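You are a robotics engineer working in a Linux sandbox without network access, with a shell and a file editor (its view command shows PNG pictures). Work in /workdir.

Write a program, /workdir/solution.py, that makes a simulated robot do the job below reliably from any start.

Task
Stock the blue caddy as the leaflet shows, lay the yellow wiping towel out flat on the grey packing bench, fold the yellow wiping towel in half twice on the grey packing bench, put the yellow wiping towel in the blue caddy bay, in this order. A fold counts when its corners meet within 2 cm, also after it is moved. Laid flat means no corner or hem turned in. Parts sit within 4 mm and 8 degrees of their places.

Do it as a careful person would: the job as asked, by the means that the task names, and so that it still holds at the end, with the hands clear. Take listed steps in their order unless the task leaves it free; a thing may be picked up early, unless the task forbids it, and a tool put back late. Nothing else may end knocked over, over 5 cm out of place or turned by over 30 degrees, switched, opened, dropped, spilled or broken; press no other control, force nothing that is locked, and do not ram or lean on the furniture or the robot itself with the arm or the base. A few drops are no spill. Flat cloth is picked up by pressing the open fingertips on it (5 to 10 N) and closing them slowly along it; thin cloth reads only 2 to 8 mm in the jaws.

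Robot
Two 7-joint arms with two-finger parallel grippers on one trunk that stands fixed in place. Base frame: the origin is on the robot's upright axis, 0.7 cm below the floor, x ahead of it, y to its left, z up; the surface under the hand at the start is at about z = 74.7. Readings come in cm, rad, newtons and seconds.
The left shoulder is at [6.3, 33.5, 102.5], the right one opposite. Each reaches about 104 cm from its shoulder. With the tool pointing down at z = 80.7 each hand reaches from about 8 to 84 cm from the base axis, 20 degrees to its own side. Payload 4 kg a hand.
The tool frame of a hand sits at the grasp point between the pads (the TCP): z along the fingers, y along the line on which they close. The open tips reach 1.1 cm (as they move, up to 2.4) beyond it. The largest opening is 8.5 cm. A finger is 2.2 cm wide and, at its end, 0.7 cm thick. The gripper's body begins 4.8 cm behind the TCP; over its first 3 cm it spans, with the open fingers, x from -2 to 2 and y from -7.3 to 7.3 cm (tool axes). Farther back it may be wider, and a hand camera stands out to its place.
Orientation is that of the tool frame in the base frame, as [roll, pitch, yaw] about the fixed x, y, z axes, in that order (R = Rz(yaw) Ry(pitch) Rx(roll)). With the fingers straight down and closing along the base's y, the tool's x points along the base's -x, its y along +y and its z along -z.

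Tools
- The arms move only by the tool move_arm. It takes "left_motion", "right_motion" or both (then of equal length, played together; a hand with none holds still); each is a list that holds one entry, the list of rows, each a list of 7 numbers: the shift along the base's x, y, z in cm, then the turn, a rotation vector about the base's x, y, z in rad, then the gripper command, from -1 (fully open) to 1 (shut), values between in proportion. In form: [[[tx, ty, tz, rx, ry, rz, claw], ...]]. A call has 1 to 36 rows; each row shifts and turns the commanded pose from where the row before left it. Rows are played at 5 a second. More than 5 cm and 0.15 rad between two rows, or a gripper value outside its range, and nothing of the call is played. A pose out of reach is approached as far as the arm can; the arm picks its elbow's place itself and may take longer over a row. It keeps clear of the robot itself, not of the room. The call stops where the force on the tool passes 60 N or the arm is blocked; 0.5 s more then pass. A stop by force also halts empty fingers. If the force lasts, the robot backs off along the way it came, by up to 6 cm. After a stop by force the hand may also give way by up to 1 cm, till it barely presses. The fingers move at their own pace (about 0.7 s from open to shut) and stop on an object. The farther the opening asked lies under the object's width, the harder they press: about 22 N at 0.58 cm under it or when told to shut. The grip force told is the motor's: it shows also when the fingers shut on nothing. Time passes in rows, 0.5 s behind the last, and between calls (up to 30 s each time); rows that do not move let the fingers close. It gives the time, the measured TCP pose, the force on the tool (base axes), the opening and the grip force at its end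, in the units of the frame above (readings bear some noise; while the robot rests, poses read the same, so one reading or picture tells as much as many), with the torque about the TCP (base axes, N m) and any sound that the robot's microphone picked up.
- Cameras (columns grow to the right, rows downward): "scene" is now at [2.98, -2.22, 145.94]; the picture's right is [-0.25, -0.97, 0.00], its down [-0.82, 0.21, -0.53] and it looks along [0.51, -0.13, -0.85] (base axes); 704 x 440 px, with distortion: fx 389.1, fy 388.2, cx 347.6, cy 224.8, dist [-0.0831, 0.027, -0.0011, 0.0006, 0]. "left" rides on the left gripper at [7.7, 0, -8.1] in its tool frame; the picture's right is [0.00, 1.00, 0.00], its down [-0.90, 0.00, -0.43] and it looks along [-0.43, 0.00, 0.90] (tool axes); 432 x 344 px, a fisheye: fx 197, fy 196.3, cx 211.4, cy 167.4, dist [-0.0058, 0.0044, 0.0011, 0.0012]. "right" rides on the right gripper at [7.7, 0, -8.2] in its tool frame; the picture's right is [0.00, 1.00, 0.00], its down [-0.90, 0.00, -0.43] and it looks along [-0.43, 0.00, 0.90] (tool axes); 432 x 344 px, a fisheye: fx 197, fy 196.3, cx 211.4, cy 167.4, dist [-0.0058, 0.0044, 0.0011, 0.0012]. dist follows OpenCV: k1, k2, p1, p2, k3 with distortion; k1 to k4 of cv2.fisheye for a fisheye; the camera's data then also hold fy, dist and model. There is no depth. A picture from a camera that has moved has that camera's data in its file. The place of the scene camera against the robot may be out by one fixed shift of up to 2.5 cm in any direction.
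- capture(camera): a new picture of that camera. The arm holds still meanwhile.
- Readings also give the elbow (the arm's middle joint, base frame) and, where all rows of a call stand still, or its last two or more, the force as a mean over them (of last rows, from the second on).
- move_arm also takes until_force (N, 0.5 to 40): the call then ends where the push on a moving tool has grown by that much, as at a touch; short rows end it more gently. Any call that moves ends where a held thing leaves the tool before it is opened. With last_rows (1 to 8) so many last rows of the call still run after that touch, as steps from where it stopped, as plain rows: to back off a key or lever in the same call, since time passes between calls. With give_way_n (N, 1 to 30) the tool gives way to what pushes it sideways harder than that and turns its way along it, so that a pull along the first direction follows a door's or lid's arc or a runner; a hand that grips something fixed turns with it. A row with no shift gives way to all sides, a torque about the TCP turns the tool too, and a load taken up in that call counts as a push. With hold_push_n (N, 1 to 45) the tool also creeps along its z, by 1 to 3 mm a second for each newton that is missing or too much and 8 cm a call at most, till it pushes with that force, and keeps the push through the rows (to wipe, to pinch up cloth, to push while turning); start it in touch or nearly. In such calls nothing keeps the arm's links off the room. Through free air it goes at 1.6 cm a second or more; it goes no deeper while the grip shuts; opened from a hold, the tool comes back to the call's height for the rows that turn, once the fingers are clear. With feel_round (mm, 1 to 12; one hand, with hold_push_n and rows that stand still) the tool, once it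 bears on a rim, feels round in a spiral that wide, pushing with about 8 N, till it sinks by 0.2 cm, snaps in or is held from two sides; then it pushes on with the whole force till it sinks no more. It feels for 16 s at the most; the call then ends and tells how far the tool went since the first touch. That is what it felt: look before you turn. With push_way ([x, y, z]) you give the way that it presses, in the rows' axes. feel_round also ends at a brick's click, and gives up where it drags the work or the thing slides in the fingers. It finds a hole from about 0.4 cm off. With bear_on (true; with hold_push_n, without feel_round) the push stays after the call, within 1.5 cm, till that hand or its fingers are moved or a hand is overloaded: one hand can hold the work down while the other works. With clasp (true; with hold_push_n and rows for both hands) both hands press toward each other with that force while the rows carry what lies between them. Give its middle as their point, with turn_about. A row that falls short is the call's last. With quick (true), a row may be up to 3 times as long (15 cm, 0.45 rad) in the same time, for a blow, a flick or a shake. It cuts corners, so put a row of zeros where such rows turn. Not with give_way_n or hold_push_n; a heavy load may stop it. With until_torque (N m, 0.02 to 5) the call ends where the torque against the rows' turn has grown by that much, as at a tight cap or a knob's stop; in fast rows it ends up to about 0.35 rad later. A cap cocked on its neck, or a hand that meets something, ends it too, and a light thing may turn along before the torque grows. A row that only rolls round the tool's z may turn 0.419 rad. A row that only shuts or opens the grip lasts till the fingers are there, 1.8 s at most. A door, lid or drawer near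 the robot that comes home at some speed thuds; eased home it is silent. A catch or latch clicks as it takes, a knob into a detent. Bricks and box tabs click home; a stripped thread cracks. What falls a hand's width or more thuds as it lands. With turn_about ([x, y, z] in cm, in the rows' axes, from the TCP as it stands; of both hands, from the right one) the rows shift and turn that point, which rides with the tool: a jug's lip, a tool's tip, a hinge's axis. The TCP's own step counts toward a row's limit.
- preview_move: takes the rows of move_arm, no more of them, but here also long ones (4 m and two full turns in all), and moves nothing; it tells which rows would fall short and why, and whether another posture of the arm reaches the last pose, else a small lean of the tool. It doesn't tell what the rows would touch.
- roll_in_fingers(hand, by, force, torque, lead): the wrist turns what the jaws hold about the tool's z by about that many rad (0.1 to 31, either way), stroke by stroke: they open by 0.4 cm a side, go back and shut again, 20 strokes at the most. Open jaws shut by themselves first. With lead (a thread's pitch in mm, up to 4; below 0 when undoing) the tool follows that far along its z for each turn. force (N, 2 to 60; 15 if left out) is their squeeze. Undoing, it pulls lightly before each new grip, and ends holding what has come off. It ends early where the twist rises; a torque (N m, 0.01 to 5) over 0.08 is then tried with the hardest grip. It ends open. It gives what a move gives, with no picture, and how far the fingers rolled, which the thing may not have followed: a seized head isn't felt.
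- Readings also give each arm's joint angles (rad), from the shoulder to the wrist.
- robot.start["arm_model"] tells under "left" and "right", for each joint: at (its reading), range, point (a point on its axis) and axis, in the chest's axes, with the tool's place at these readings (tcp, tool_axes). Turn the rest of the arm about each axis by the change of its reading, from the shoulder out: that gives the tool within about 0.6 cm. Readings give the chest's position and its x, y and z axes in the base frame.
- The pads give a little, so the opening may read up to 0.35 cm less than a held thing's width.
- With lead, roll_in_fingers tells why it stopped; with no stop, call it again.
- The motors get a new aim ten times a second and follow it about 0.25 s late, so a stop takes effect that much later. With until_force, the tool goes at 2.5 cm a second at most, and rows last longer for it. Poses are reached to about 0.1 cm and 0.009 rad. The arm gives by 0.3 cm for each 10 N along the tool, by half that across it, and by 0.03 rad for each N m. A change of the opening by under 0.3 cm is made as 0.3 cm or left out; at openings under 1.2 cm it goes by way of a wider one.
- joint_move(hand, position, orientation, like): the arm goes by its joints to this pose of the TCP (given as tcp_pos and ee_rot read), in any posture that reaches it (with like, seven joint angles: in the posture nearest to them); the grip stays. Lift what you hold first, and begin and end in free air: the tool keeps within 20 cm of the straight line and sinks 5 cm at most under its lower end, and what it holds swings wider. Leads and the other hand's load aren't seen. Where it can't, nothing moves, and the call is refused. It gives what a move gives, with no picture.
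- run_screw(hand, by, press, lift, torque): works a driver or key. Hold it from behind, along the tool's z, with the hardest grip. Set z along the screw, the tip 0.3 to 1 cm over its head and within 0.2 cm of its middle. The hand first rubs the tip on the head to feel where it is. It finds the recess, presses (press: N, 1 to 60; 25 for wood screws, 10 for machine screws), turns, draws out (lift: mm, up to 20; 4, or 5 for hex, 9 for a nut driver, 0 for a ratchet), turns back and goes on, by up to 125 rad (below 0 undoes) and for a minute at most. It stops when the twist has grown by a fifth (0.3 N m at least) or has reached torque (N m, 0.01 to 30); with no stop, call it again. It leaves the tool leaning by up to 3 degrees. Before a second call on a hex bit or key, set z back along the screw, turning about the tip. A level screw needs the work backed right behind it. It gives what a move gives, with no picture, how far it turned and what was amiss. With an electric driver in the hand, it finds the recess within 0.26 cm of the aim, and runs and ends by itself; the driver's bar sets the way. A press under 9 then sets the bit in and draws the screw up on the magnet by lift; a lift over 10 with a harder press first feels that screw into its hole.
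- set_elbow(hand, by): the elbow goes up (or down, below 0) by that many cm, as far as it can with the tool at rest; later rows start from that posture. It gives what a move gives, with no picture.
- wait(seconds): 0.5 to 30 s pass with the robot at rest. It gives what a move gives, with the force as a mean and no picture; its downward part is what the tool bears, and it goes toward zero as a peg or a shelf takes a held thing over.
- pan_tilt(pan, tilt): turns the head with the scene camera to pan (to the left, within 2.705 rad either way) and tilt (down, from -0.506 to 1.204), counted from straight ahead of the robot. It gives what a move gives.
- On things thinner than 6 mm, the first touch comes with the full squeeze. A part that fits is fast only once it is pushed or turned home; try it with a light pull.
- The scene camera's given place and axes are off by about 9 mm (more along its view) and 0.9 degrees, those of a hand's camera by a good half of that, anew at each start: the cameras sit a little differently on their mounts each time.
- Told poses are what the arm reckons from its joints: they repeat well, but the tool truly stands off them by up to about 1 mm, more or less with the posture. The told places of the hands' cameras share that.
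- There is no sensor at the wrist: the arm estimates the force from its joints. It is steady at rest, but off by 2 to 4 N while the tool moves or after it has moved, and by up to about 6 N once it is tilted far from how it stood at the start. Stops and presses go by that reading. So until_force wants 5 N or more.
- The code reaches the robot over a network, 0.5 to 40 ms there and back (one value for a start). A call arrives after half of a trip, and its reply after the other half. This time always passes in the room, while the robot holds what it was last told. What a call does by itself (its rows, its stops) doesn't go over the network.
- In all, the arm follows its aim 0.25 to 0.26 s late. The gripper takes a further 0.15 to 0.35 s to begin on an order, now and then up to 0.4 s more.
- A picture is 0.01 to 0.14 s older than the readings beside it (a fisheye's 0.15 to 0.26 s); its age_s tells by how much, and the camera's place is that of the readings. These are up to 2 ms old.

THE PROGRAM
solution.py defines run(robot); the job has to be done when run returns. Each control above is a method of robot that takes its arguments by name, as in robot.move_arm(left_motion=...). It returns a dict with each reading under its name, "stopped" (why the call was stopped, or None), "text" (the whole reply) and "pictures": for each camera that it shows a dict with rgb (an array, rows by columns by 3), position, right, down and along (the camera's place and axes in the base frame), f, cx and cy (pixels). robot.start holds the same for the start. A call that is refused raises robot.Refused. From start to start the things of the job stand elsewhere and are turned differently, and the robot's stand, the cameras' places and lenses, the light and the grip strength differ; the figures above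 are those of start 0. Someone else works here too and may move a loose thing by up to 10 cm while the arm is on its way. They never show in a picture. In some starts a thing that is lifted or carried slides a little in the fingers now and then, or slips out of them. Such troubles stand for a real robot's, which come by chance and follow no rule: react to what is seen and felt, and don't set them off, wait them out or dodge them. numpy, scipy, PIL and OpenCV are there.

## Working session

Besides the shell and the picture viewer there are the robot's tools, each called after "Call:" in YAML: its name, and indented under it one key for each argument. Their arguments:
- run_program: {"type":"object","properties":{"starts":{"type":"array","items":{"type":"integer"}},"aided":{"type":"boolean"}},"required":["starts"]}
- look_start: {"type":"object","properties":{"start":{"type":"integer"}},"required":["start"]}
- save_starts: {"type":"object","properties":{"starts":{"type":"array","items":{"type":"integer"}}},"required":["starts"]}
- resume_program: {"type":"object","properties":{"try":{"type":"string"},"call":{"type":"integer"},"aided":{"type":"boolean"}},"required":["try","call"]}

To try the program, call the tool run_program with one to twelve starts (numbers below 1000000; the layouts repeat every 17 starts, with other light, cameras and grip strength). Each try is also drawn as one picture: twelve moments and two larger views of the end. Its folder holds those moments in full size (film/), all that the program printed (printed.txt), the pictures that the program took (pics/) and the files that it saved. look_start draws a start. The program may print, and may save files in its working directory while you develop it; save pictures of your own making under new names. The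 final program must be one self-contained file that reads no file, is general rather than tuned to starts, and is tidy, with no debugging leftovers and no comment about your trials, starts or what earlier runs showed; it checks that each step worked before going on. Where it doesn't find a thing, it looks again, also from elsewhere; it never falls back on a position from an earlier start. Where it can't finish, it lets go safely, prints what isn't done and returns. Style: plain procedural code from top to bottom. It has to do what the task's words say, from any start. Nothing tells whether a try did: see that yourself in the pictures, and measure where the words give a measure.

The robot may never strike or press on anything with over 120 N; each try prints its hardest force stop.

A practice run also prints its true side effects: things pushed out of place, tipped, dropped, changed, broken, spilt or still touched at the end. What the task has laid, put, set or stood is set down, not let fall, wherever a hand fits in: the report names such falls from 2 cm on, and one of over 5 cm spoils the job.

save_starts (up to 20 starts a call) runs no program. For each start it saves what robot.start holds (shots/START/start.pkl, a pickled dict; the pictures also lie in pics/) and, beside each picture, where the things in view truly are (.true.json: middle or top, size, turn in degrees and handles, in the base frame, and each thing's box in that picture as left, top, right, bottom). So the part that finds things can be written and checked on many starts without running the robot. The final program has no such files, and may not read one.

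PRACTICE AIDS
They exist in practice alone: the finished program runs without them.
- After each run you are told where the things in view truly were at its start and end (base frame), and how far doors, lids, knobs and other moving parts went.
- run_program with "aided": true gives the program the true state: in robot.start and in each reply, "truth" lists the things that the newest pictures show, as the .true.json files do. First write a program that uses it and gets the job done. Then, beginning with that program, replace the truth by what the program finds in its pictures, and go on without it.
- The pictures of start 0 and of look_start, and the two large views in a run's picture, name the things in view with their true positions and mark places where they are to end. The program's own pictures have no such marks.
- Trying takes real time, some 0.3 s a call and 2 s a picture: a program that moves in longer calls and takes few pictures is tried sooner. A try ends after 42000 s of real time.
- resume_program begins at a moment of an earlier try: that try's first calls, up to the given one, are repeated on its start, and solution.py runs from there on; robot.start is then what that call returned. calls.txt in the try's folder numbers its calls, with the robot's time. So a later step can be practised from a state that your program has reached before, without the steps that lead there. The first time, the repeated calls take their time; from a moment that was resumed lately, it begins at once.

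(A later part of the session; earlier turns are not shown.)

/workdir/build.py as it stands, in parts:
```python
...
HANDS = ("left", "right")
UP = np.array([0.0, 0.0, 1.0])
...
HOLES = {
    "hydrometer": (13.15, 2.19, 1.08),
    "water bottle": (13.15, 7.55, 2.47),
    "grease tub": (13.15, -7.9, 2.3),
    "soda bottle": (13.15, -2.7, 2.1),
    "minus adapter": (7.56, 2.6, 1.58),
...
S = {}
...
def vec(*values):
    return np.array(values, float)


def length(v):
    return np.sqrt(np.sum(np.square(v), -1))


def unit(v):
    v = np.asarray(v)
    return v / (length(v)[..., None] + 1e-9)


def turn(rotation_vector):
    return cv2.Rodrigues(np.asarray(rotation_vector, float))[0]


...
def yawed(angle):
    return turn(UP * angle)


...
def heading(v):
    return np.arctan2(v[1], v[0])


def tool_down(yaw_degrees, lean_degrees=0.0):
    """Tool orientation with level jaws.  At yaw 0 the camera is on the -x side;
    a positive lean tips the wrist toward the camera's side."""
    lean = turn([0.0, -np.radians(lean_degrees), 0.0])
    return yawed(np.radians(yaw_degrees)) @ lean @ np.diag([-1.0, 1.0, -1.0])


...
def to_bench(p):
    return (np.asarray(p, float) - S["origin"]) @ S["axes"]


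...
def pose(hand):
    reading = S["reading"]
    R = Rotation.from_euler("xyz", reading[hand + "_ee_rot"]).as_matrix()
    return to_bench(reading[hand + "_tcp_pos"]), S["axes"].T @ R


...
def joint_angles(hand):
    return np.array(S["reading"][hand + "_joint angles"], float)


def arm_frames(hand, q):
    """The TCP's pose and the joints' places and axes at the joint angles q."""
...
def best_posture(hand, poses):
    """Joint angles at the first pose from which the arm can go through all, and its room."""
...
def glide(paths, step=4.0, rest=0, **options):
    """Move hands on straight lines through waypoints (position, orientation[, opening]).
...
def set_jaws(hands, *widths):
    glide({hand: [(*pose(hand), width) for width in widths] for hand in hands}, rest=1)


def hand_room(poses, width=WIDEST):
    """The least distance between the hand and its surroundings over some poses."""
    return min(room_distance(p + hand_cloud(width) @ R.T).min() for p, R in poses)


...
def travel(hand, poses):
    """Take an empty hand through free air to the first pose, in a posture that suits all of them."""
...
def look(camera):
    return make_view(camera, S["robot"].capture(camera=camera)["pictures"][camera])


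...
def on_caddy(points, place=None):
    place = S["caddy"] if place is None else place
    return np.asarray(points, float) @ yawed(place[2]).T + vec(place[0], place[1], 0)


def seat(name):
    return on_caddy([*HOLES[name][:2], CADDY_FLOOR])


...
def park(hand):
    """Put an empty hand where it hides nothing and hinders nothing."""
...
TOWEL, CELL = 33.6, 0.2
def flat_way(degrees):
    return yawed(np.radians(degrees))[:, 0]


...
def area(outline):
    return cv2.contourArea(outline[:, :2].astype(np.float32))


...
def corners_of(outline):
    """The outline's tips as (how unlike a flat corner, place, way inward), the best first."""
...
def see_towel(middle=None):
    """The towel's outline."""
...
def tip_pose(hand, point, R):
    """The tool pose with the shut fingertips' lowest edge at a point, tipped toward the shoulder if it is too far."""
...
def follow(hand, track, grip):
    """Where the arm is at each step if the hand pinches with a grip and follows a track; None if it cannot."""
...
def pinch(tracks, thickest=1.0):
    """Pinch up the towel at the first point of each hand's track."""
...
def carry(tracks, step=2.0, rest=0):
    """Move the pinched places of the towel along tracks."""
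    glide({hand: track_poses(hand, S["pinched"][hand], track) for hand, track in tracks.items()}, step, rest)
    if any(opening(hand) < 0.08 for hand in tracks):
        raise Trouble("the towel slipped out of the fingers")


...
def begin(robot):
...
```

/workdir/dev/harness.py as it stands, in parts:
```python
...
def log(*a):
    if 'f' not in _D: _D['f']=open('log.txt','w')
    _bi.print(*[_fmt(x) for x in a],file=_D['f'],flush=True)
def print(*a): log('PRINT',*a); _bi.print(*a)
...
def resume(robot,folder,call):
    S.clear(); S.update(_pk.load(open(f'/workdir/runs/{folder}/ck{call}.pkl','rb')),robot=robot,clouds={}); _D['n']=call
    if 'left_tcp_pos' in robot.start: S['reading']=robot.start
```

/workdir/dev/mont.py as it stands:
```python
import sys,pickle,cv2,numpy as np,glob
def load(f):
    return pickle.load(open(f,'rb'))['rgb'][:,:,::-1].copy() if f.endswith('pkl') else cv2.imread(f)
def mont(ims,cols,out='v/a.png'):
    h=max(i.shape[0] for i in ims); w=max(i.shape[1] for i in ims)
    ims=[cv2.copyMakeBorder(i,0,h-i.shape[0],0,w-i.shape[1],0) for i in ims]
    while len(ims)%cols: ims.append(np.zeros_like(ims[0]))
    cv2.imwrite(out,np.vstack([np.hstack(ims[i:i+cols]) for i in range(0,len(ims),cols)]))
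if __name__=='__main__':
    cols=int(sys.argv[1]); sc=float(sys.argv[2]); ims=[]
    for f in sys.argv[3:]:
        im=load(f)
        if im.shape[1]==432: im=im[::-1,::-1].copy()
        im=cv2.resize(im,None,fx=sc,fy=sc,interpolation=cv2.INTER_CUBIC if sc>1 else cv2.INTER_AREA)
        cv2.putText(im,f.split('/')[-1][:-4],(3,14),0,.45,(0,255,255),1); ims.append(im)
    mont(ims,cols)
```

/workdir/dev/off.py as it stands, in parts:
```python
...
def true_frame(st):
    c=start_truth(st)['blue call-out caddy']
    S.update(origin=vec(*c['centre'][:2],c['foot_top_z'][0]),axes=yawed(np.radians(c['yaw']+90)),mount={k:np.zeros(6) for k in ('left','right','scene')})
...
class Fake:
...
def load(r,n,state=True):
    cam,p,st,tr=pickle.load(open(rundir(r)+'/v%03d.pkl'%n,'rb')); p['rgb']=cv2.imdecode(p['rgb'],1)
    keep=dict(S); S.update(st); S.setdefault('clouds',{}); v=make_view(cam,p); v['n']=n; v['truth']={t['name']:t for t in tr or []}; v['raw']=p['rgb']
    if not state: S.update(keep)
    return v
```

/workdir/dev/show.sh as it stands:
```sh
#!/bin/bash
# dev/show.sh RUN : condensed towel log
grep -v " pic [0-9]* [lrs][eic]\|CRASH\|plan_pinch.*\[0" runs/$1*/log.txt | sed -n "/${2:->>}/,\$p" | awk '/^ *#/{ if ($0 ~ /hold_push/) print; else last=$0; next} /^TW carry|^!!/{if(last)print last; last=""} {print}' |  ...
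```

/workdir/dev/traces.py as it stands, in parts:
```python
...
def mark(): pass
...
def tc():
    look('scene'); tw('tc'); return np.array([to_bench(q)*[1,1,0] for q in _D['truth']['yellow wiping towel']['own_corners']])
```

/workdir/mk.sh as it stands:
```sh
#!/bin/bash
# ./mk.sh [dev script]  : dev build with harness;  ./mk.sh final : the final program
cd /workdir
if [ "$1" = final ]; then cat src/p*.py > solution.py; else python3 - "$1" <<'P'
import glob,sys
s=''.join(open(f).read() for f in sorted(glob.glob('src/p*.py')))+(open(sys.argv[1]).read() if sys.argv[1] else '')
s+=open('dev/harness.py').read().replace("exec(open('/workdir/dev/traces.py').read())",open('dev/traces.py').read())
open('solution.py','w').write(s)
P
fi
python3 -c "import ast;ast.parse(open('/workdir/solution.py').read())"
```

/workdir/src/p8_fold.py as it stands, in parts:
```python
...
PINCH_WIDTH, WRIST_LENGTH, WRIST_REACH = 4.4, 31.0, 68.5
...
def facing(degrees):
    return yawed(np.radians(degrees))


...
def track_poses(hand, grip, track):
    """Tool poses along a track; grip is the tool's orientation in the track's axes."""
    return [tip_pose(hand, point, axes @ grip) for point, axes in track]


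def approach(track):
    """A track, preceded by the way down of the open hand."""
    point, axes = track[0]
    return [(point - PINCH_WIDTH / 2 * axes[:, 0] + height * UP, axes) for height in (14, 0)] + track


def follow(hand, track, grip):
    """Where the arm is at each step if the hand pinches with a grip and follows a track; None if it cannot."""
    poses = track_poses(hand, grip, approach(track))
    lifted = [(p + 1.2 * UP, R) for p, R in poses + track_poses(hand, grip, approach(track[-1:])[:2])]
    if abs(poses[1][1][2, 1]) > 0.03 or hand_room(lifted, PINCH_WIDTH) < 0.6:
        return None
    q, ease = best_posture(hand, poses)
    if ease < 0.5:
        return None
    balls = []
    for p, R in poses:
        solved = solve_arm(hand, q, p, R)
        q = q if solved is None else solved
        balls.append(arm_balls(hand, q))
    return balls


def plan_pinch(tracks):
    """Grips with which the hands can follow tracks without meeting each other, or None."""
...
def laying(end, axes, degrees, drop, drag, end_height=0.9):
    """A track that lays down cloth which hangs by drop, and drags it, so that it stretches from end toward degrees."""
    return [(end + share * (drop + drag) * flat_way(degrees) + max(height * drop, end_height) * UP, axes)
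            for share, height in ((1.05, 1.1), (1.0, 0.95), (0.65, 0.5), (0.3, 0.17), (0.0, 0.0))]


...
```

```bash
cd /workdir && cat >> dev/off.py <<'E'
def staged(st):
    "state of a start with the caddy stocked and both hands parked"
    begin(Fake(st)); true_frame(st); S['reading']=dict(S['reading'])
    S.update(wall=32.6,front=-20.4,back=39.2,stand=vec(-.5,21.2,0),stocked=list(HOLES),site=vec(-1.6,-29.3,0),heaps=[(vec(1.5,-58.5,0),13.0)])
    S['parts']={n:(seat(n),UP) for n in HOLES}
    for h,p in (('left',(vec(-6,10,30),tool_down(150))),('right',(to_bench([48,-42,S['origin'][2]+34]),S['axes'].T@tool_down(170)))):
        S['reading'][h+'_joint angles']=best_posture(h,[p])[0]
def RR(a): return '(%.0f,%.0f)'%((np.degrees(heading(a[:,1]))-90)%360,np.degrees(np.arctan2(-a[2,0],-a[2,2])))
E
cat > t.py <<'E'
exec(open('dev/off.py').read())
v=load('028',1); print(S['heaps'],S['site'])
for st in range(17):
    staged(st); print(st,*[arm_frames(h,joint_angles(h))[2][1].round() for h in HANDS],to_bench([0,0,0]).round(),np.degrees(-heading(S['axes'][:,0])).round(), [length((arm_frames(h,joint_angles(h))[2][1]-S['site'])[:2]).round() for h in HANDS])
print(S['arms']['left']['range'],S['arms']['right']['range'])
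E
python3 t.py
```

```text
[(array([  4. , -60.8,   0. ]), 13.256562232971191), (array([ 23.5 , -82.17,   0.  ]), 15.044685363769531)] [ -1.6 -29.3   0. ]
0 [-46.  11.  28.] [-40. -56.  28.] [-49. -23. -75.] 5.0 [np.float64(60.0), np.float64(47.0)]
1 [-42.  15.  28.] [-37. -52.  28.] [-45. -19. -74.] 5.0 [np.float64(60.0), np.float64(42.0)]
2 [-47.   8.  29.] [-50. -59.  29.] [-54. -25. -73.] -2.0 [np.float64(59.0), np.float64(56.0)]
3 [-50.  14.  28.] [-35. -51.  28.] [-48. -20. -75.] 13.0 [np.float64(65.0), np.float64(40.0)]
4 [-45.  14.  29.] [-50. -53.  29.] [-54. -19. -74.] -4.0 [np.float64(62.0), np.float64(54.0)]
5 [-48.  14.  28.] [-63. -51.  28.] [-61. -17. -74.] -13.0 [np.float64(64.0), np.float64(66.0)]
6 [-41.   6.  29.] [-50. -61.  29.] [-51. -27. -74.] -8.0 [np.float64(53.0), np.float64(58.0)]
7 [-42.  17.  29.] [-39. -50.  29.] [-46. -17. -74.] 3.0 [np.float64(61.0), np.float64(42.0)]
8 [-47.  14.  28.] [-52. -53.  28.] [-55. -19. -74.] -4.0 [np.float64(63.0), np.float64(56.0)]
9 [-49.   7.  29.] [-49. -60.  29.] [-55. -26. -74.] -0.0 [np.float64(60.0), np.float64(56.0)]
10 [-42.   4.  28.] [-76. -53.  28.] [-64. -21. -74.] -31.0 [np.float64(53.0), np.float64(78.0)]
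11 [-42.  16.  28.] [-55. -50.  28.] [-54. -16. -74.] -11.0 [np.float64(60.0), np.float64(57.0)]
12 [-44.  12.  29.] [-58. -54.  29.] [-57. -20. -74.] -12.0 [np.float64(59.0), np.float64(62.0)]
13 [-39.  -2.  29.] [-53. -68.  29.] [-52. -34. -74.] -12.0 [np.float64(47.0), np.float64(64.0)]
14 [-35.  13.  29.] [-45. -53.  29.] [-46. -19. -74.] -8.0 [np.float64(54.0), np.float64(49.0)]
15 [-55.  16.  28.] [-46. -51.  28.] [-56. -18. -74.] 8.0 [np.float64(70.0), np.float64(49.0)]
16 [-44.  13.  28.] [-46. -55.  28.] [-51. -21. -74.] -1.0 [np.float64(60.0), np.float64(51.0)]
[[-3.05  3.05]
 [-2.2   2.2 ]
 [-3.05  3.05]
 [ 0.03  2.53]
 [-3.05  3.05]
 [-2.04  2.04]
 [-3.05  3.05]] [[-3.05  3.05]
 [-2.2   2.2 ]
 [-3.05  3.05]
 [ 0.03  2.53]
 [-3.05  3.05]
 [-2.04  2.04]
 [-3.05  3.05]]
```

```bash
cd /workdir && cat >> src/p8_fold.py <<'E'
# -------------------------------------------------------- folding the towel

def crease_tracks(start, yaw, end, end_yaw, side, half, tip, drag=5.0):
    """Tracks that lift the towel by both ends of a crease and lay it down doubled, trailing to a side."""
    tracks, trail = {}, end_yaw + 90 - 90 * side
    for hand, offset in zip(HANDS, (vec(0, half, 0), vec(0, -half, 0))):
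        point = start + facing(yaw) @ offset
        lay = laying(end + facing(end_yaw) @ offset, facing(end_yaw), trail, TOWEL / 2 - 2.5, drag, 1.7)
        lay = [(p, turn(share * tip * flat_way(trail - 90)) @ axes)
               for (p, axes), share in zip(lay, (0, 0.1, 0.6, 1, 1))]
        midway = facing((yaw + end_yaw) / 2)
        tracks[hand] = [(point + PINCH_WIDTH / 2 * flat_way(yaw), facing(yaw)), (point + 18 * UP, facing(yaw)),
                        (start + midway @ offset + 20 * UP, midway), (lay[0][0] + 3 * UP, lay[0][1])] + lay
    return tracks


E
cat > t.py <<'E'
exec(open('dev/off.py').read())
def show(g): return '-' if g is None else RR(g['left'])+RR(g['right'])
for st in eval(sys.argv[1]):
    staged(st); m=S['site']; print('START',st)
    for yaw,ey,side in ((-90,0,1),(-90,-90,1),(-90,-90,-1),(0,-60,1),(0,-45,1),(0,45,1),(0,60,1),(0,90,1),(0,90,-1)):
        print(' f1',yaw,ey,side,show(plan_pinch(crease_tracks(m,yaw,m-side*6*flat_way(ey),ey,side,15.3,.35))),end=';')
    print(); PINCH_WIDTH=6
    for yaw in (-90,-60,-45,-30,0,30,45):
        print(' f2',yaw,show(plan_pinch(crease_tracks(m,yaw,m+vec(-3,0,0),0,1,5.8,.75))),end=';')
    print(flush=True); PINCH_WIDTH=4.4
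E
export OMP_NUM_THREADS=1; (python3 t.py 3,10,14 > v/o1 &  python3 t.py 15,16,5 > v/o2; wait); cat v/o1 v/o2
```

```text
START 3
 f1 -90 0 1 -; f1 -90 -90 1 (78,16)(90,-0); f1 -90 -90 -1 (65,8)(65,-16); f1 0 -60 1 -; f1 0 -45 1 -; f1 0 45 1 -; f1 0 60 1 -; f1 0 90 1 -; f1 0 90 -1 -;
 f2 -90 -; f2 -60 -; f2 -45 -; f2 -30 -; f2 0 -; f2 30 -; f2 45 -;
START 10
 f1 -90 0 1 (90,-0)(270,-0); f1 -90 -90 1 (90,-0)(90,-0); f1 -90 -90 -1 (90,-0)(90,-0); f1 0 -60 1 -; f1 0 -45 1 -; f1 0 45 1 -; f1 0 60 1 -; f1 0 90 1 -; f1 0 90 -1 -;
 f2 -90 -; f2 -60 -; f2 -45 -; f2 -30 -; f2 0 -; f2 30 -; f2 45 -;
START 14
 f1 -90 0 1 (90,-8)(270,-0); f1 -90 -90 1 (90,-0)(90,-0); f1 -90 -90 -1 (78,-0)(90,-0); f1 0 -60 1 -; f1 0 -45 1 -; f1 0 45 1 -; f1 0 60 1 -; f1 0 90 1 -; f1 0 90 -1 -;
 f2 -90 -; f2 -60 -; f2 -45 -; f2 -30 -; f2 0 -; f2 30 -; f2 45 -;
START 15
 f1 -90 0 1 (78,24)(270,-16); f1 -90 -90 1 (90,32)(90,16); f1 -90 -90 -1 (65,16)(90,-0); f1 0 -60 1 -; f1 0 -45 1 -; f1 0 45 1 -; f1 0 60 1 -; f1 0 90 1 -; f1 0 90 -1 -;
 f2 -90 -; f2 -60 -; f2 -45 -; f2 -30 -; f2 0 -; f2 30 -; f2 45 -;
START 16
 f1 -90 0 1 (270,-8)(270,-8); f1 -90 -90 1 (90,8)(90,-0); f1 -90 -90 -1 (78,8)(258,-8); f1 0 -60 1 -; f1 0 -45 1 -; f1 0 45 1 -; f1 0 60 1 -; f1 0 90 1 -; f1 0 90 -1 -;
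 f2 -90 -; f2 -60 -; f2 -45 -; f2 -30 -; f2 0 -; f2 30 -; f2 45 -;
START 5
 f1 -90 0 1 (270,-24)(270,-16); f1 -90 -90 1 (90,16)(270,-8); f1 -90 -90 -1 (90,16)(270,-24); f1 0 -60 1 -; f1 0 -45 1 -; f1 0 45 1 -; f1 0 60 1 -; f1 0 90 1 -; f1 0 90 -1 -;
 f2 -90 -; f2 -60 -; f2 -45 -; f2 -30 -; f2 0 -; f2 30 -; f2 45 -;
```

```bash
cd /workdir && python3 - <<'E'
s=open('src/p8_fold.py').read()
s=s.replace('''    lifted = [(p + 1.2 * UP, R) for p, R in poses + track_poses(hand, grip, approach(track[-1:])[:2])]
    if abs(poses[1][1][2, 1]) > 0.03 or hand_room(lifted, PINCH_WIDTH) < 0.6:
''','''    lifted = [(p + 1.2 * UP, R) for p, R in poses]
    if abs(poses[1][1][2, 1]) > 0.03 or min(hand_room(lifted[:2], PINCH_WIDTH), hand_room(lifted[2:], 2.5)) < 0.6:
''')
open('src/p8_fold.py','w').write(s)
E
sed -i 's/vec(1.5,-58.5,0),13.0/vec(4,-60.8,0),13.3/' dev/off.py
export OMP_NUM_THREADS=1; time (python3 t.py 3,10,14 > v/o1 &  python3 t.py 15,16,5 > v/o2; wait); cat v/o1 v/o2
```

```text
START 3
 f1 -90 0 1 (245,-48)(245,24); f1 -90 -90 1 (78,16)(90,-0); f1 -90 -90 -1 (65,8)(65,-16); f1 0 -60 1 (90,-0)(270,-0); f1 0 -45 1 (282,-0)(90,-8); f1 0 45 1 (90,-0)(270,16); f1 0 60 1 (90,-0)(90,-8); f1 0 90 1 (90,-0)(270,-0); f1 0 90 -1 (90,-0)(270,-0);
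 f2 -90 -; f2 -60 -; f2 -45 -; f2 -30 -; f2 0 (245,32)(115,-32); f2 30 (245,32)(90,-24); f2 45 -;
START 10
 f1 -90 0 1 (90,-0)(270,-0); f1 -90 -90 1 (90,-0)(90,-0); f1 -90 -90 -1 (90,-0)(90,-0); f1 0 -60 1 -; f1 0 -45 1 -; f1 0 45 1 -; f1 0 60 1 -; f1 0 90 1 -; f1 0 90 -1 -;
 f2 -90 (90,-0)(90,32); f2 -60 (270,8)(90,8); f2 -45 (270,8)(90,8); f2 -30 (270,8)(90,16); f2 0 (270,8)(245,-32); f2 30 (245,40)(115,-32); f2 45 -;
START 14
 f1 -90 0 1 (90,-8)(270,-0); f1 -90 -90 1 (90,-0)(90,-0); f1 -90 -90 -1 (78,-0)(90,-0); f1 0 -60 1 (90,-0)(270,-0); f1 0 -45 1 (90,24)(270,-0); f1 0 45 1 (90,-0)(90,-16); f1 0 60 1 (90,-0)(90,-8); f1 0 90 1 (90,-0)(270,-0); f1 0 90 -1 (90,-8)(270,-8);
 f2 -90 -; f2 -60 (245,24)(115,-8); f2 -45 (245,24)(115,-8); f2 -30 (245,24)(115,-8); f2 0 (245,24)(102,-8); f2 30 (245,24)(90,-8); f2 45 (245,24)(115,-8);
START 15
 f1 -90 0 1 (78,24)(270,-16); f1 -90 -90 1 (90,32)(90,16); f1 -90 -90 -1 (65,16)(90,-0); f1 0 -60 1 (90,-0)(270,-0); f1 0 -45 1 (282,-0)(270,-0); f1 0 45 1 (90,-0)(90,-16); f1 0 60 1 (90,-0)(90,-8); f1 0 90 1 (90,-0)(270,-0); f1 0 90 -1 (90,-0)(270,-0);
 f2 -90 -; f2 -60 (258,-16)(115,32); f2 -45 (258,-16)(115,32); f2 -30 (102,-40)(102,-8); f2 0 (90,-40)(102,-8); f2 30 (270,32)(295,8); f2 45 (270,32)(102,-8);
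START 16
 f1 -90 0 1 (270,-8)(270,-8); f1 -90 -90 1 (90,8)(90,-0); f1 -90 -90 -1 (78,8)(258,-8); f1 0 -60 1 (90,-0)(270,-0); f1 0 -45 1 (270,-24)(270,-0); f1 0 45 1 (90,-0)(90,-16); f1 0 60 1 (90,-0)(90,-8); f1 0 90 1 (90,-0)(270,-0); f1 0 90 -1 (90,-8)(270,-8);
 f2 -90 (270,-0)(295,-32); f2 -60 (270,24)(245,-0); f2 -45 (270,32)(90,-0); f2 -30 (270,32)(90,-0); f2 0 (270,32)(90,-0); f2 30 (90,-32)(90,-0); f2 45 (270,24)(90,-0);
START 5
 f1 -90 0 1 (270,-24)(270,-16); f1 -90 -90 1 (90,16)(270,-8); f1 -90 -90 -1 (90,16)(270,-24); f1 0 -60 1 (90,-0)(270,-0); f1 0 -45 1 (270,-24)(270,-0); f1 0 45 1 (90,-16)(90,-16); f1 0 60 1 (90,-0)(270,8); f1 0 90 1 (90,-8)(270,-8); f1 0 90 -1 (90,-24)(282,-0);
 f2 -90 (78,-0)(90,32); f2 -60 (270,-0)(90,24); f2 -45 (270,16)(270,-24); f2 -30 (90,-24)(90,16); f2 0 (270,8)(90,16); f2 30 (90,-32)(90,-0); f2 45 (90,-32)(102,-0);
real	5m40.302s
user	8m2.656s
sys	0m0.170s
```

```bash
cd /workdir && cat > dev/d4.py <<'E'
def let_go():
    set_jaws(HANDS,2.6)
    glide({h:[(pose(h)[0]-4*pose(h)[1][:,2],pose(h)[1])] for h in HANDS},step=1.0)
    glide({h:[tip_pose(h,pose(h)[0]*[1,1,0]+17*UP,pose(h)[1])] for h in HANDS}); S['pinched'].clear()
def mid_fold(ends,end,ey,side,tipa,inset,width):
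    global PINCH_WIDTH
    PINCH_WIDTH=width
    tr=crease_tracks((ends[0]+ends[1])/2,np.degrees(heading(ends[0]-ends[1]))-90,end,ey,side,length(ends[0]-ends[1])/2-inset,tipa)
    pinch(tr,2); carry({h:tr[h][1:2] for h in HANDS},rest=2); carry({h:tr[h][2:5] for h in HANDS},rest=4); carry({h:tr[h][5:] for h in HANDS},step=1.5); let_go()
    park('right'); o=see_towel(); log(area(o),corners_of(o)); mark(); return o
def second(o):
    A,B,C,D=tc(); u=unit(A+B-C-D) if length(A-B)<9 else unit(A+D-B-C); u*=np.sign(u[0]); n=np.cross(UP,u); m=(A+B+C+D)/4
    s=((o-m)@n)[np.abs((o-m)@u)<1]
    return m+s.max()*n,m+s.min()*n
def dev_run(robot):
    resume(robot,'021_start16',180); A,B,C,D=tc()
    o=mid_fold(((A+D)/2,(C+B)/2),vec(-2,-35,0),90,1,.4,1.5,4.4)
    mid_fold(second(o),vec(1,-28,0),0,1,.7,2.6,6.0)
E
./mk.sh dev/d4.py; cat > t2.py <<'E'
exec(open('dev/off.py').read())
def show(g): return '-' if g is None else RR(g['left'])+RR(g['right'])
load('029',1);m=S['site']
print(show(plan_pinch(crease_tracks(m,0,vec(-2,-35,0),90,1,15.3,.4)))); PINCH_WIDTH=6
print(show(plan_pinch(crease_tracks(m,0,vec(1,-28,0),0,1,5.8,.7))))
E
python3 t2.py
```

```text
(90,-0)(270,-0)
(270,-0)(90,16)
```

Call:
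resume_program:
  try: "021_start16"
  call: 180
  aided: true

```text
start 16: the program ran to its end; ended at 568 s after 56 calls; force stops 0; side effects: none; picture: runs/030_start16/film.png
truly, at the start (base frame, cm): soda wash bottle middle [81.4, 35.7, 79.7], turned -110.0 degrees; top-up water bottle middle [61.7, 39.7, 81.2], turned -89.0 degrees; terminal grease tub middle [53.6, 47.2, 77.2], turned -89.0 degrees; bulb hydrometer middle [53.7, 39.6, 81.7], turned -89.0 degrees; spare fuse tube middle [31.7, 38.8, 77.3], turned 103.0 degrees; plus post adapter middle [45.7, 39.5, 76.9], turned -89.0 degrees; minus post adapter middle [35.4, 51.6, 76.4], turned 9.0 degrees; terminal brush middle [62.2, 46.8, 78.8], turned 139.0 degrees; yellow wiping towel middle [51.3, -4.2, 75.9], its own corners [[49.7, -8.0, 74.3], [41.2, -3.1, 74.3], [47.7, 4.4, 76.2], [60.5, -15.9, 74.3]], 30% lying open; grey packing bench top [70.4, -15.1, 74.0], turned -89.0 degrees; blue caddy bay top [45.0, 21.8, 74.5], turned -89.0 degrees; supplies stand middle [49.7, 43.3, 74.9], turned -89.0 degrees; blue call-out caddy middle [50.5, 21.8, 75.8], turned -89.0 degrees; blue work t-shirt middle [52.3, -36.6, 78.1], its own corners (two of the hem, then the upper outer ends) [[56.5, -23.0, 74.1], [54.2, -36.6, 74.1], [44.6, -28.1, 74.2], [60.1, -29.6, 74.1]], the middle of its top edge [51.7, -50.6, 74.9], 13% lying open
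truly, at the end (base frame, cm): soda wash bottle middle [81.4, 35.7, 79.7], turned -110.0 degrees; top-up water bottle middle [61.7, 39.7, 81.2], turned -89.0 degrees; terminal grease tub middle [53.6, 47.2, 77.2], turned -89.0 degrees; bulb hydrometer middle [53.7, 39.6, 81.7], turned -89.0 degrees; spare fuse tube middle [31.7, 38.8, 77.3], turned 103.0 degrees; plus post adapter middle [45.7, 39.5, 76.9], turned -89.0 degrees; minus post adapter middle [35.4, 51.6, 76.4], turned 9.0 degrees; terminal brush middle [62.2, 46.8, 78.8], turned 139.0 degrees; yellow wiping towel middle [57.7, -5.8, 75.4], its own corners [[64.5, 2.2, 74.3], [65.7, 2.9, 75.3], [66.2, 1.6, 75.3], [65.4, 1.4, 74.8]], 27% lying open; grey packing bench top [70.4, -15.1, 74.0], turned -89.0 degrees; blue caddy bay top [45.0, 21.8, 74.5], turned -89.0 degrees; blue work t-shirt middle [52.3, -36.6, 78.1], its own corners (two of the hem, then the upper outer ends) [[54.6, -22.2, 74.1], [54.2, -36.6, 74.1], [44.6, -28.1, 74.2], [60.1, -29.6, 74.1]], the middle of its top edge [51.7, -50.6, 74.9], 13% lying open; supplies stand middle [49.7, 43.3, 74.9], turned -89.0 degrees; blue call-out caddy middle [50.5, 21.8, 75.8], turned -89.0 degrees
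```

```bash
cd /workdir && python3 dev/pv.py 030 && dev/show.sh 030 TW | head -70
```

```text
TW tc pic 1 (14.7 -12.8 0.4) (14.2 -46.6 0.3) (-18.9 -45.6 0.4) (-18.6 -12.5 0.4) open 0.99 top 1.13
#188 t448 l [ 0.03 -14.31 2.76] R(90,-0,-0) F [-6 1 7] w 0.60 {hold_push_n:7}
#191 t457 r [ -0.29 -44.62 2.75] R(-91,-0,-0) F [-6 0 6] w 0.60 {hold_push_n:7}
#194 t460 l [ -2.01 -14.19 20.33] R(89,-0,-0) F [-1 2 0] w 0.39 r [ -2.2 -44.64 20.06] R(-91,0,0) F [ 0 1 -3] w 0.39 
TW carry pic 4 (-0.6 -12.5 2.9) (-1.9 -46.0 2.9) (-2.6 -45.7 2.4) (-4.0 -12.9 2.9) open 0.11 top 19.53
#196 t467 l [-17.32 -14.7 18.06] R(-180,-0,0) F [-3 1 1] w 0.36 r [ 12.72 -15.09 18.2 ] R(0,10,6) F [-1 0 0] w 0.36 
TW carry pic 5 (-19.1 -13.3 0.6) (14.7 -13.9 0.7) (14.6 -14.5 0.6) (-18.6 -16.1 0.6) open 0.14 top 17.43
#198 t472 l [-17.15 -35.98 3.88] R(-180,0,-23) F [-4 3 2] w 0.39 r [ 13.17 -35.93 3.89] R(-0,-0,23) F [ 0 2 -2] w 0.36 
TW carry pic 6 (-19.0 -19.9 0.6) (14.8 -19.8 0.4) (14.8 -21.0 0.3) (-18.8 -21.5 0.3) open 0.50 top 3.13
TW see pic 8 (-19.0 -19.8 0.6) (14.8 -19.9 0.3) (14.8 -21.0 0.3) (-18.8 -21.4 0.3) open 0.51 top 3.53
560.83 ((3.86 [-19.2 -20.2 0. ] [ 0.78 -0.63 0. ]) (6.55 [-17.85 -36.9 0. ] [0.59 0.81 0. ]) (8.66 [ 14.94 -35.82 0. ] [-0.83 0.56 0. ]) (13.76 [ 14.42 -20.22 0. ] [-0.65
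>> mark at call 208
= mark -> None [0.0s]
TW tc pic 9 (-19.0 -19.8 0.6) (14.8 -19.9 0.3) (14.8 -21.0 0.3) (-18.8 -21.4 0.3) open 0.51 top 3.53
= plan_pinch -> {right:R(90,16,0) left:R(-90,-0,0)} [1.9s]
#216 t519 l [ 0.83 -21.87 3.35] R(-89,1,-0) F [-7 -1 6] w 0.93 {hold_push_n:7}
#219 t529 r [ 0.86 -34.01 3.09] R(-270,16,0) F [-4 0 6] w 0.81 {hold_push_n:7}
#222 t532 l [ -2.06 -21.88 20.25] R(-90,0,-0) F [-2 0 1] w 0.93 r [ -1.88 -34.25 20.18] R(-270,16,-0) F [ 1 0 -2] w 0.81 
TW carry pic 12 (-3.5 -19.1 4.2) (-0.0 -19.6 4.2) (-0.8 -20.3 3.7) (-2.8 -20.1 3.6) open 0.09 top 20.43
#224 t537 l [ 20.73 -21.89 18.21] R(-90,6,12) F [-2 0 1] w 0.93 r [ 21.08 -34.53 18.29] R(-270,17,-4) F [ 0 1 -1] w 0.81 
TW carry pic 13 (19.8 -19.9 1.8) (24.9 -19.8 2.9) (22.9 -20.6 1.9) (20.7 -20.5 1.8) open 0.09 top 18.43
#226 t543 l [ -0.47 -22.14 3.59] R(-90,-0,40) F [-2 1 2] w 0.87 r [ -0.53 -34.58 3.66] R(-270,16,-40) F [ 0 0 -2] w 0.72 
TW carry pic 14 (13.8 -19.8 0.3) (14.9 -19.1 1.3) (15.4 -20.4 1.3) (14.5 -20.6 0.8) open 0.25 top 4.03
TW see pic 16 (13.8 -19.8 0.3) (15.0 -19.1 1.3) (15.4 -20.4 1.3) (14.6 -20.6 0.8) open 0.27 top 3.43
288.52 ((4.78 [ -0.07 -20.07 0. ] [ 0.73 -0.69 0. ]) (8.18 [ 17.12 -35.83 0. ] [-0.85 0.53 0. ]) (8.65 [ 15.83 -19.64 0. ] [-0.69 -0.72 0. ]) (20.03 [ 0.2 -36.4 0. ] [0.5
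>> mark at call 236
= mark -> None [0.0s]
```

View /workdir/v/a.png

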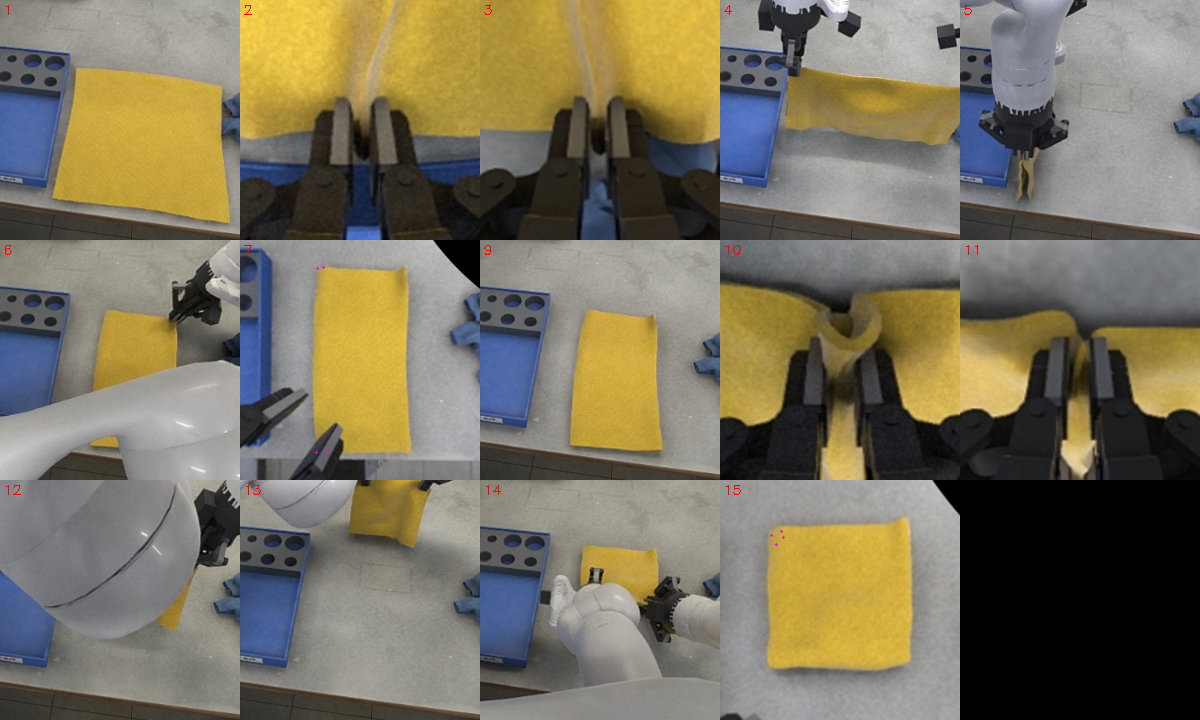

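```bash
cd /workdir
cat > dev/d5.py <<'E'
def let_go(w=2.6):
    set_jaws(HANDS,w)
    glide({h:[(pose(h)[0]-5*pose(h)[1][:,2],pose(h)[1])] for h in HANDS},step=1.0)
    glide({h:[tip_pose(h,pose(h)[0]*[1,1,0]+19*UP,pose(h)[1])] for h in HANDS}); S['pinched'].clear()
def stow_tracks(start,yaw,half):
    tr={}
    for h,k in zip(HANDS,(1,-1)):
        p=start+facing(yaw)@vec(0,k*half,0); ax=yawed(S['caddy'][2])
        tr[h]=[(p,facing(yaw)),(p+facing(yaw)@vec(6,0,11),facing(yaw)),(p+facing(yaw)@vec(6,0,22),facing(yaw))]+[(on_caddy([x,y+k*half,z]),ax) for x,y,z in ((-2,-22,23),(-2,0,23),(2.5,0,18),(2,0,15),(-3,0,9),(-8.5,0,4),(-12.5,0,2))]
    return tr
def dev_run(robot):
    global PINCH_WIDTH
    resume(robot,'030_start16',236); PINCH_WIDTH=6.0
    tr=stow_tracks(vec(3.2,-28.2,0),0,5.6)
    pinch(tr,3); carry({h:tr[h][1:3] for h in HANDS},rest=2); carry({h:tr[h][3:6] for h in HANDS},rest=4); carry({h:tr[h][6:] for h in HANDS},step=1.5); let_go(4)
    park('right'); o=see_towel(vec(-5,0,0)); log(area(o),corners_of(o)); mark()
E
./mk.sh dev/d5.py; cat > t2.py <<'E'
exec(open('dev/off.py').read()); exec(open('dev/d5.py').read())
def show(g): return '-' if g is None else RR(g['left'])+RR(g['right'])
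load('030',16); PINCH_WIDTH=6
tr=stow_tracks(vec(3.2,-28.2,0),0,5.6)
print(show(plan_pinch(tr)))
for h in HANDS: print([(l,f) for l in range(-48,49,8) for f in (90,270) if follow(h,tr[h],tool_down(f,l)) is not None])
E
python3 t2.py
```

```text
(270,8)(90,8)
[(-32, 90), (-24, 90), (-24, 270), (-16, 90), (-16, 270), (-8, 90), (-8, 270), (0, 90), (0, 270), (8, 90), (8, 270), (16, 90), (16, 270), (24, 90), (24, 270), (32, 270)]
[(-48, 90), (-48, 270), (-40, 90), (-40, 270), (-32, 90), (-32, 270), (-24, 90), (-24, 270), (-16, 90), (-16, 270), (-8, 90), (-8, 270), (0, 90), (0, 270), (8, 90), (8, 270), (16, 90), (16, 270), (24, 90), (24, 270), (32, 270), (40, 270), (48, 270)]
```

Call:
resume_program:
  try: "030_start16"
  call: 236
  aided: true

```text
start 16: the program ran to its end; ended at 634 s after 26 calls; force stops 0; side effects: none; picture: runs/031_start16/film.png
truly, at the start (base frame, cm): soda wash bottle middle [81.4, 35.7, 79.7], turned -110.0 degrees; top-up water bottle middle [61.7, 39.7, 81.2], turned -89.0 degrees; terminal grease tub middle [53.6, 47.2, 77.2], turned -89.0 degrees; bulb hydrometer middle [53.7, 39.6, 81.7], turned -89.0 degrees; spare fuse tube middle [31.7, 38.8, 77.3], turned 103.0 degrees; plus post adapter middle [45.7, 39.5, 76.9], turned -89.0 degrees; minus post adapter middle [35.4, 51.6, 76.4], turned 9.0 degrees; terminal brush middle [62.2, 46.8, 78.8], turned 139.0 degrees; yellow wiping towel middle [51.3, -4.2, 75.9], its own corners [[49.7, -8.0, 74.3], [41.2, -3.1, 74.3], [47.7, 4.4, 76.2], [60.5, -15.9, 74.3]], 30% lying open; grey packing bench top [70.4, -15.1, 74.0], turned -89.0 degrees; blue caddy bay top [45.0, 21.8, 74.5], turned -89.0 degrees; supplies stand middle [49.7, 43.3, 74.9],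 turned -89.0 degrees; blue call-out caddy middle [50.5, 21.8, 75.8], turned -89.0 degrees; blue work t-shirt middle [52.3, -36.6, 78.1], its own corners (two of the hem, then the upper outer ends) [[56.5, -23.0, 74.1], [54.2, -36.6, 74.1], [44.6, -28.1, 74.2], [60.1, -29.6, 74.1]], the middle of its top edge [51.7, -50.6, 74.9], 13% lying open
truly, at the end (base frame, cm): soda wash bottle middle [81.4, 35.7, 79.7], turned -110.0 degrees; top-up water bottle middle [61.7, 39.7, 81.2], turned -89.0 degrees; terminal grease tub middle [53.6, 47.2, 77.2], turned -89.0 degrees; bulb hydrometer middle [53.7, 39.6, 81.7], turned -89.0 degrees; spare fuse tube middle [31.7, 38.8, 77.3], turned 103.0 degrees; plus post adapter middle [45.7, 39.5, 76.9], turned -89.0 degrees; minus post adapter middle [35.4, 51.6, 76.4], turned 9.0 degrees; terminal brush middle [62.2, 46.8, 78.8], turned 139.0 degrees; yellow wiping towel middle [43.3, 22.7, 75.7], its own corners [[50.8, 30.7, 74.8], [49.5, 32.0, 75.9], [50.8, 30.9, 75.9], [51.0, 30.7, 75.3]], 26% lying open; grey packing bench top [70.4, -15.1, 74.0], turned -89.0 degrees; blue caddy bay top [45.0, 21.8, 74.5], turned -89.0 degrees; blue work t-shirt middle [52.3, -36.6, 78.1], its own corners (two of the hem, then the upper outer ends) [[54.6, -22.2, 74.1], [54.2, -36.6, 74.1], [44.6, -28.1, 74.2], [60.1, -29.6, 74.1]], the middle of its top edge [51.7, -50.6, 74.9], 13% lying open; supplies stand middle [49.7, 43.3, 74.9], turned -89.0 degrees; blue call-out caddy middle [50.5, 21.8, 75.8], turned -89.0 degrees
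```

```bash
cd /workdir && python3 dev/pv.py 031 && dev/show.sh 031 '#' | head -70
```

```text
#243 t589 l [ 3.1 -22.38 3.72] R(-90,8,-0) F [-5 2 8] w 1.08 {hold_push_n:7}
#246 t599 r [ 3.04 -34.07 3.63] R(-270,8,-0) F [-4 0 7] w 0.96 {hold_push_n:7}
#249 t603 l [ 9.32 -22.21 24.29] R(-90,8,-0) F [-2 -1 -1] w 0.99 r [ 9.32 -34.24 24.11] R(-270,8,0) F [ 1 2 -2] w 0.81 
TW carry pic 3 (9.2 -19.2 7.8) (14.2 -18.9 10.9) (11.0 -19.4 8.7) (9.8 -19.3 8.1) open 0.09 top 24.63
#251 t610 l [ 2.38 5.87 20.44] R(-90,8,0) F [-5 -1 2] w 0.99 r [ 2.36 -6.11 20.51] R(90,10,-2) F [-1 1 -1] w 0.81 
TW carry pic 4 (1.9 8.8 3.9) (6.8 9.3 7.0) (3.6 8.6 4.7) (2.5 8.6 4.2) open 0.09 top 20.83
#253 t616 l [-12.41 5.97 4.62] R(-90,8,0) F [2 1 2] w 1.05 r [-12. -5.79 4.95] R(90,8,-1) F [6 0 5] w 0.87 
TW carry pic 5 (0.5 8.9 0.8) (-0.9 10.2 1.9) (0.5 9.1 1.9) (0.7 8.9 1.3) open 0.23 top 5.03
TW see pic 7 (0.5 8.9 0.8) (-0.8 10.2 1.9) (0.5 9.1 1.9) (0.7 8.9 1.3) open 0.26 top 4.33
267.45 ((4.95 [-14.26 9.47 0. ] [ 0.67 -0.75 0. ]) (10.46 [-14.2 -6.4 0. ] [0.73 0.68 0. ]) (25.56 [ 2. -5.58 0. ] [-0.91 0.42 0. ]) (30.99 [-0.86 10.4 0. ] [-0.42 -0.91 
>> mark at call 262
= mark -> None [0.0s]
```

View /workdir/v/a.png

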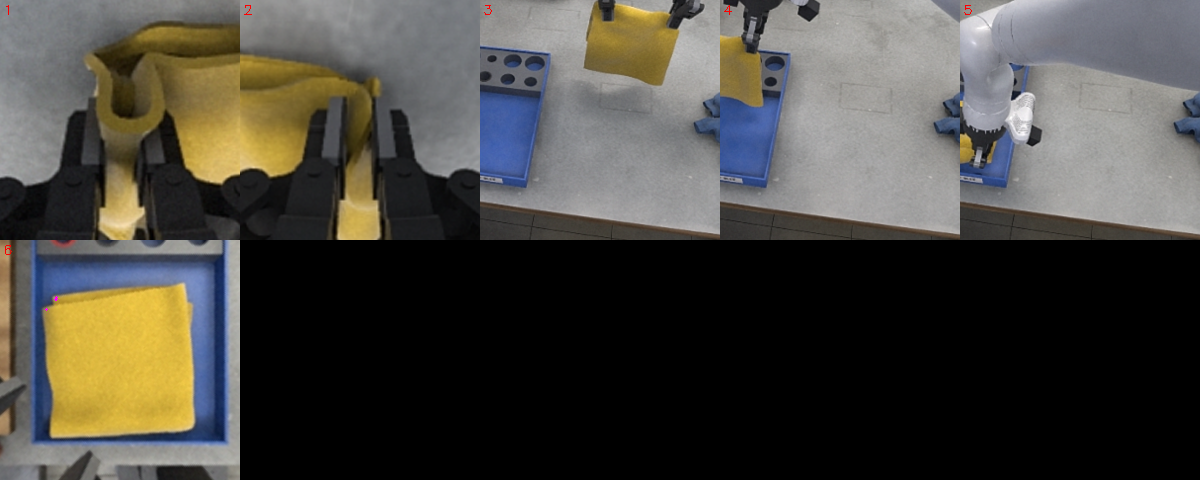

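```bash
cd /workdir && cat > dev/d5.py <<'E'
def let_go(w=2.6):
    set_jaws(HANDS,w)
    glide({h:[(pose(h)[0]-5*pose(h)[1][:,2],pose(h)[1])] for h in HANDS},step=1.0)
    glide({h:[tip_pose(h,pose(h)[0]*[1,1,0]+19*UP,pose(h)[1])] for h in HANDS}); S['pinched'].clear()
def tipped(ax,a): return ax@turn([0,-a,0])
def stow_tracks(start,yaw,half,tip):
    tr={}
    for h,k in zip(HANDS,(1,-1)):
        f=facing(yaw); p=start+f@vec(0,k*half,0); ax=yawed(S['caddy'][2])
        tr[h]=[(p,tipped(f,tip)),(p+f@vec(6,0,10),tipped(f,tip/2)),(p+f@vec(8,0,20),f)]+[(on_caddy([x,y+k*half,z]),tipped(ax,t)) for x,y,z,t in ((-2,-22,23,0),(-2,0,23,0),(2.5,0,18,0),(2,0,15,.1),(-3,0,9,.3),(-8,0,4.5,.5),(-11.5,0,2.5,.5))]
    return tr
def dev_run(robot):
    resume(robot,'030_start16',236)
    tr=stow_tracks(vec(1.3,-28.2,1.85),0,5.6,.7); g={'left':tool_down(270,8),'right':tool_down(90,8)}
    P={h:track_poses(h,g[h],tr[h]) for h in HANDS}
    for h in HANDS:
        set_jaws([h],3.6); p,R=P[h][0]; travel(h,[(p+vec(-4,0,12),R)]+P[h])
    glide({h:[(P[h][0][0]+vec(-3.5,0,z),P[h][0][1]) for z in (2,.2)] for h in HANDS},step=2,rest=1); S['pinched']=g
    look('left'); look('right')
    glide({h:[P[h][0]] for h in HANDS},step=.5,rest=1); look('left'); look('right')
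    set_jaws(HANDS,3,2.4,1.8,1.2,.6,0,0,0); look('left'); look('right'); tc()
    carry({h:tr[h][1:3] for h in HANDS},rest=2); carry({h:tr[h][3:6] for h in HANDS},rest=4); carry({h:tr[h][6:] for h in HANDS},step=1.5); let_go(2.8)
    park('right'); o=see_towel(vec(-5,0,0)); log(area(o),corners_of(o)); mark()
E
./mk.sh dev/d5.py
```

```text
(no output)
```

Call:
resume_program:
  try: "030_start16"
  call: 236
  aided: true

```text
start 16: the program ran to its end; ended at 569 s after 1 calls; force stops 0; side effects: none; picture: runs/032_start16/film.png
truly, at the start (base frame, cm): soda wash bottle middle [81.4, 35.7, 79.7], turned -110.0 degrees; top-up water bottle middle [61.7, 39.7, 81.2], turned -89.0 degrees; terminal grease tub middle [53.6, 47.2, 77.2], turned -89.0 degrees; bulb hydrometer middle [53.7, 39.6, 81.7], turned -89.0 degrees; spare fuse tube middle [31.7, 38.8, 77.3], turned 103.0 degrees; plus post adapter middle [45.7, 39.5, 76.9], turned -89.0 degrees; minus post adapter middle [35.4, 51.6, 76.4], turned 9.0 degrees; terminal brush middle [62.2, 46.8, 78.8], turned 139.0 degrees; yellow wiping towel middle [51.3, -4.2, 75.9], its own corners [[49.7, -8.0, 74.3], [41.2, -3.1, 74.3], [47.7, 4.4, 76.2], [60.5, -15.9, 74.3]], 30% lying open; grey packing bench top [70.4, -15.1, 74.0], turned -89.0 degrees; blue caddy bay top [45.0, 21.8, 74.5], turned -89.0 degrees; supplies stand middle [49.7, 43.3, 74.9], turned -89.0 degrees; blue call-out caddy middle [50.5, 21.8, 75.8], turned -89.0 degrees; blue work t-shirt middle [52.3, -36.6, 78.1], its own corners (two of the hem, then the upper outer ends) [[56.5, -23.0, 74.1], [54.2, -36.6, 74.1], [44.6, -28.1, 74.2], [60.1, -29.6, 74.1]], the middle of its top edge [51.7, -50.6, 74.9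], 13% lying open
truly, at the end (base frame, cm): soda wash bottle middle [81.4, 35.7, 79.7], turned -110.0 degrees; top-up water bottle middle [61.7, 39.7, 81.2], turned -89.0 degrees; terminal grease tub middle [53.6, 47.2, 77.2], turned -89.0 degrees; bulb hydrometer middle [53.7, 39.6, 81.7], turned -89.0 degrees; spare fuse tube middle [31.7, 38.8, 77.3], turned 103.0 degrees; plus post adapter middle [45.7, 39.5, 76.9], turned -89.0 degrees; minus post adapter middle [35.4, 51.6, 76.4], turned 9.0 degrees; terminal brush middle [62.2, 46.8, 78.8], turned 139.0 degrees; yellow wiping towel middle [57.7, -5.8, 75.4], its own corners [[64.5, 2.2, 74.3], [65.7, 2.9, 75.3], [66.2, 1.6, 75.3], [65.4, 1.4, 74.8]], 27% lying open; grey packing bench top [70.4, -15.1, 74.0], turned -89.0 degrees; blue caddy bay top [45.0, 21.8, 74.5], turned -89.0 degrees; blue work t-shirt middle [52.3, -36.6, 78.1], its own corners (two of the hem, then the upper outer ends) [[54.6, -22.2, 74.1], [54.2, -36.6, 74.1], [44.6, -28.1, 74.2], [60.1, -29.6, 74.1]], the middle of its top edge [51.7, -50.6, 74.9], 13% lying open; supplies stand middle [49.7, 43.3, 74.9], turned -89.0 degrees; blue call-out caddy middle [50.5, 21.8, 75.8], turned -89.0 degrees
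CRASH Trouble('the left hand cannot reach [ -4. -22.  16.]')
```

```bash
cd /workdir && C=6 W=220 python3 dev/pv.py 032 && dev/show.sh 032 '#' | head -70
```

```text
Traceback (most recent call last):
  File "/workdir/dev/pv.py", line 20, in <module>
    mont(ims,min(len(ims),int(os.environ.get('C',5))))
    ~~~~^^^^^^^^^^^^^^^^^^^^^^^^^^^^^^^^^^^^^^^^^^^^^^
  File "/workdir/dev/mont.py", line 5, in mont
    h=max(i.shape[0] for i in ims); w=max(i.shape[1] for i in ims)
ValueError: max() iterable argument is empty
```

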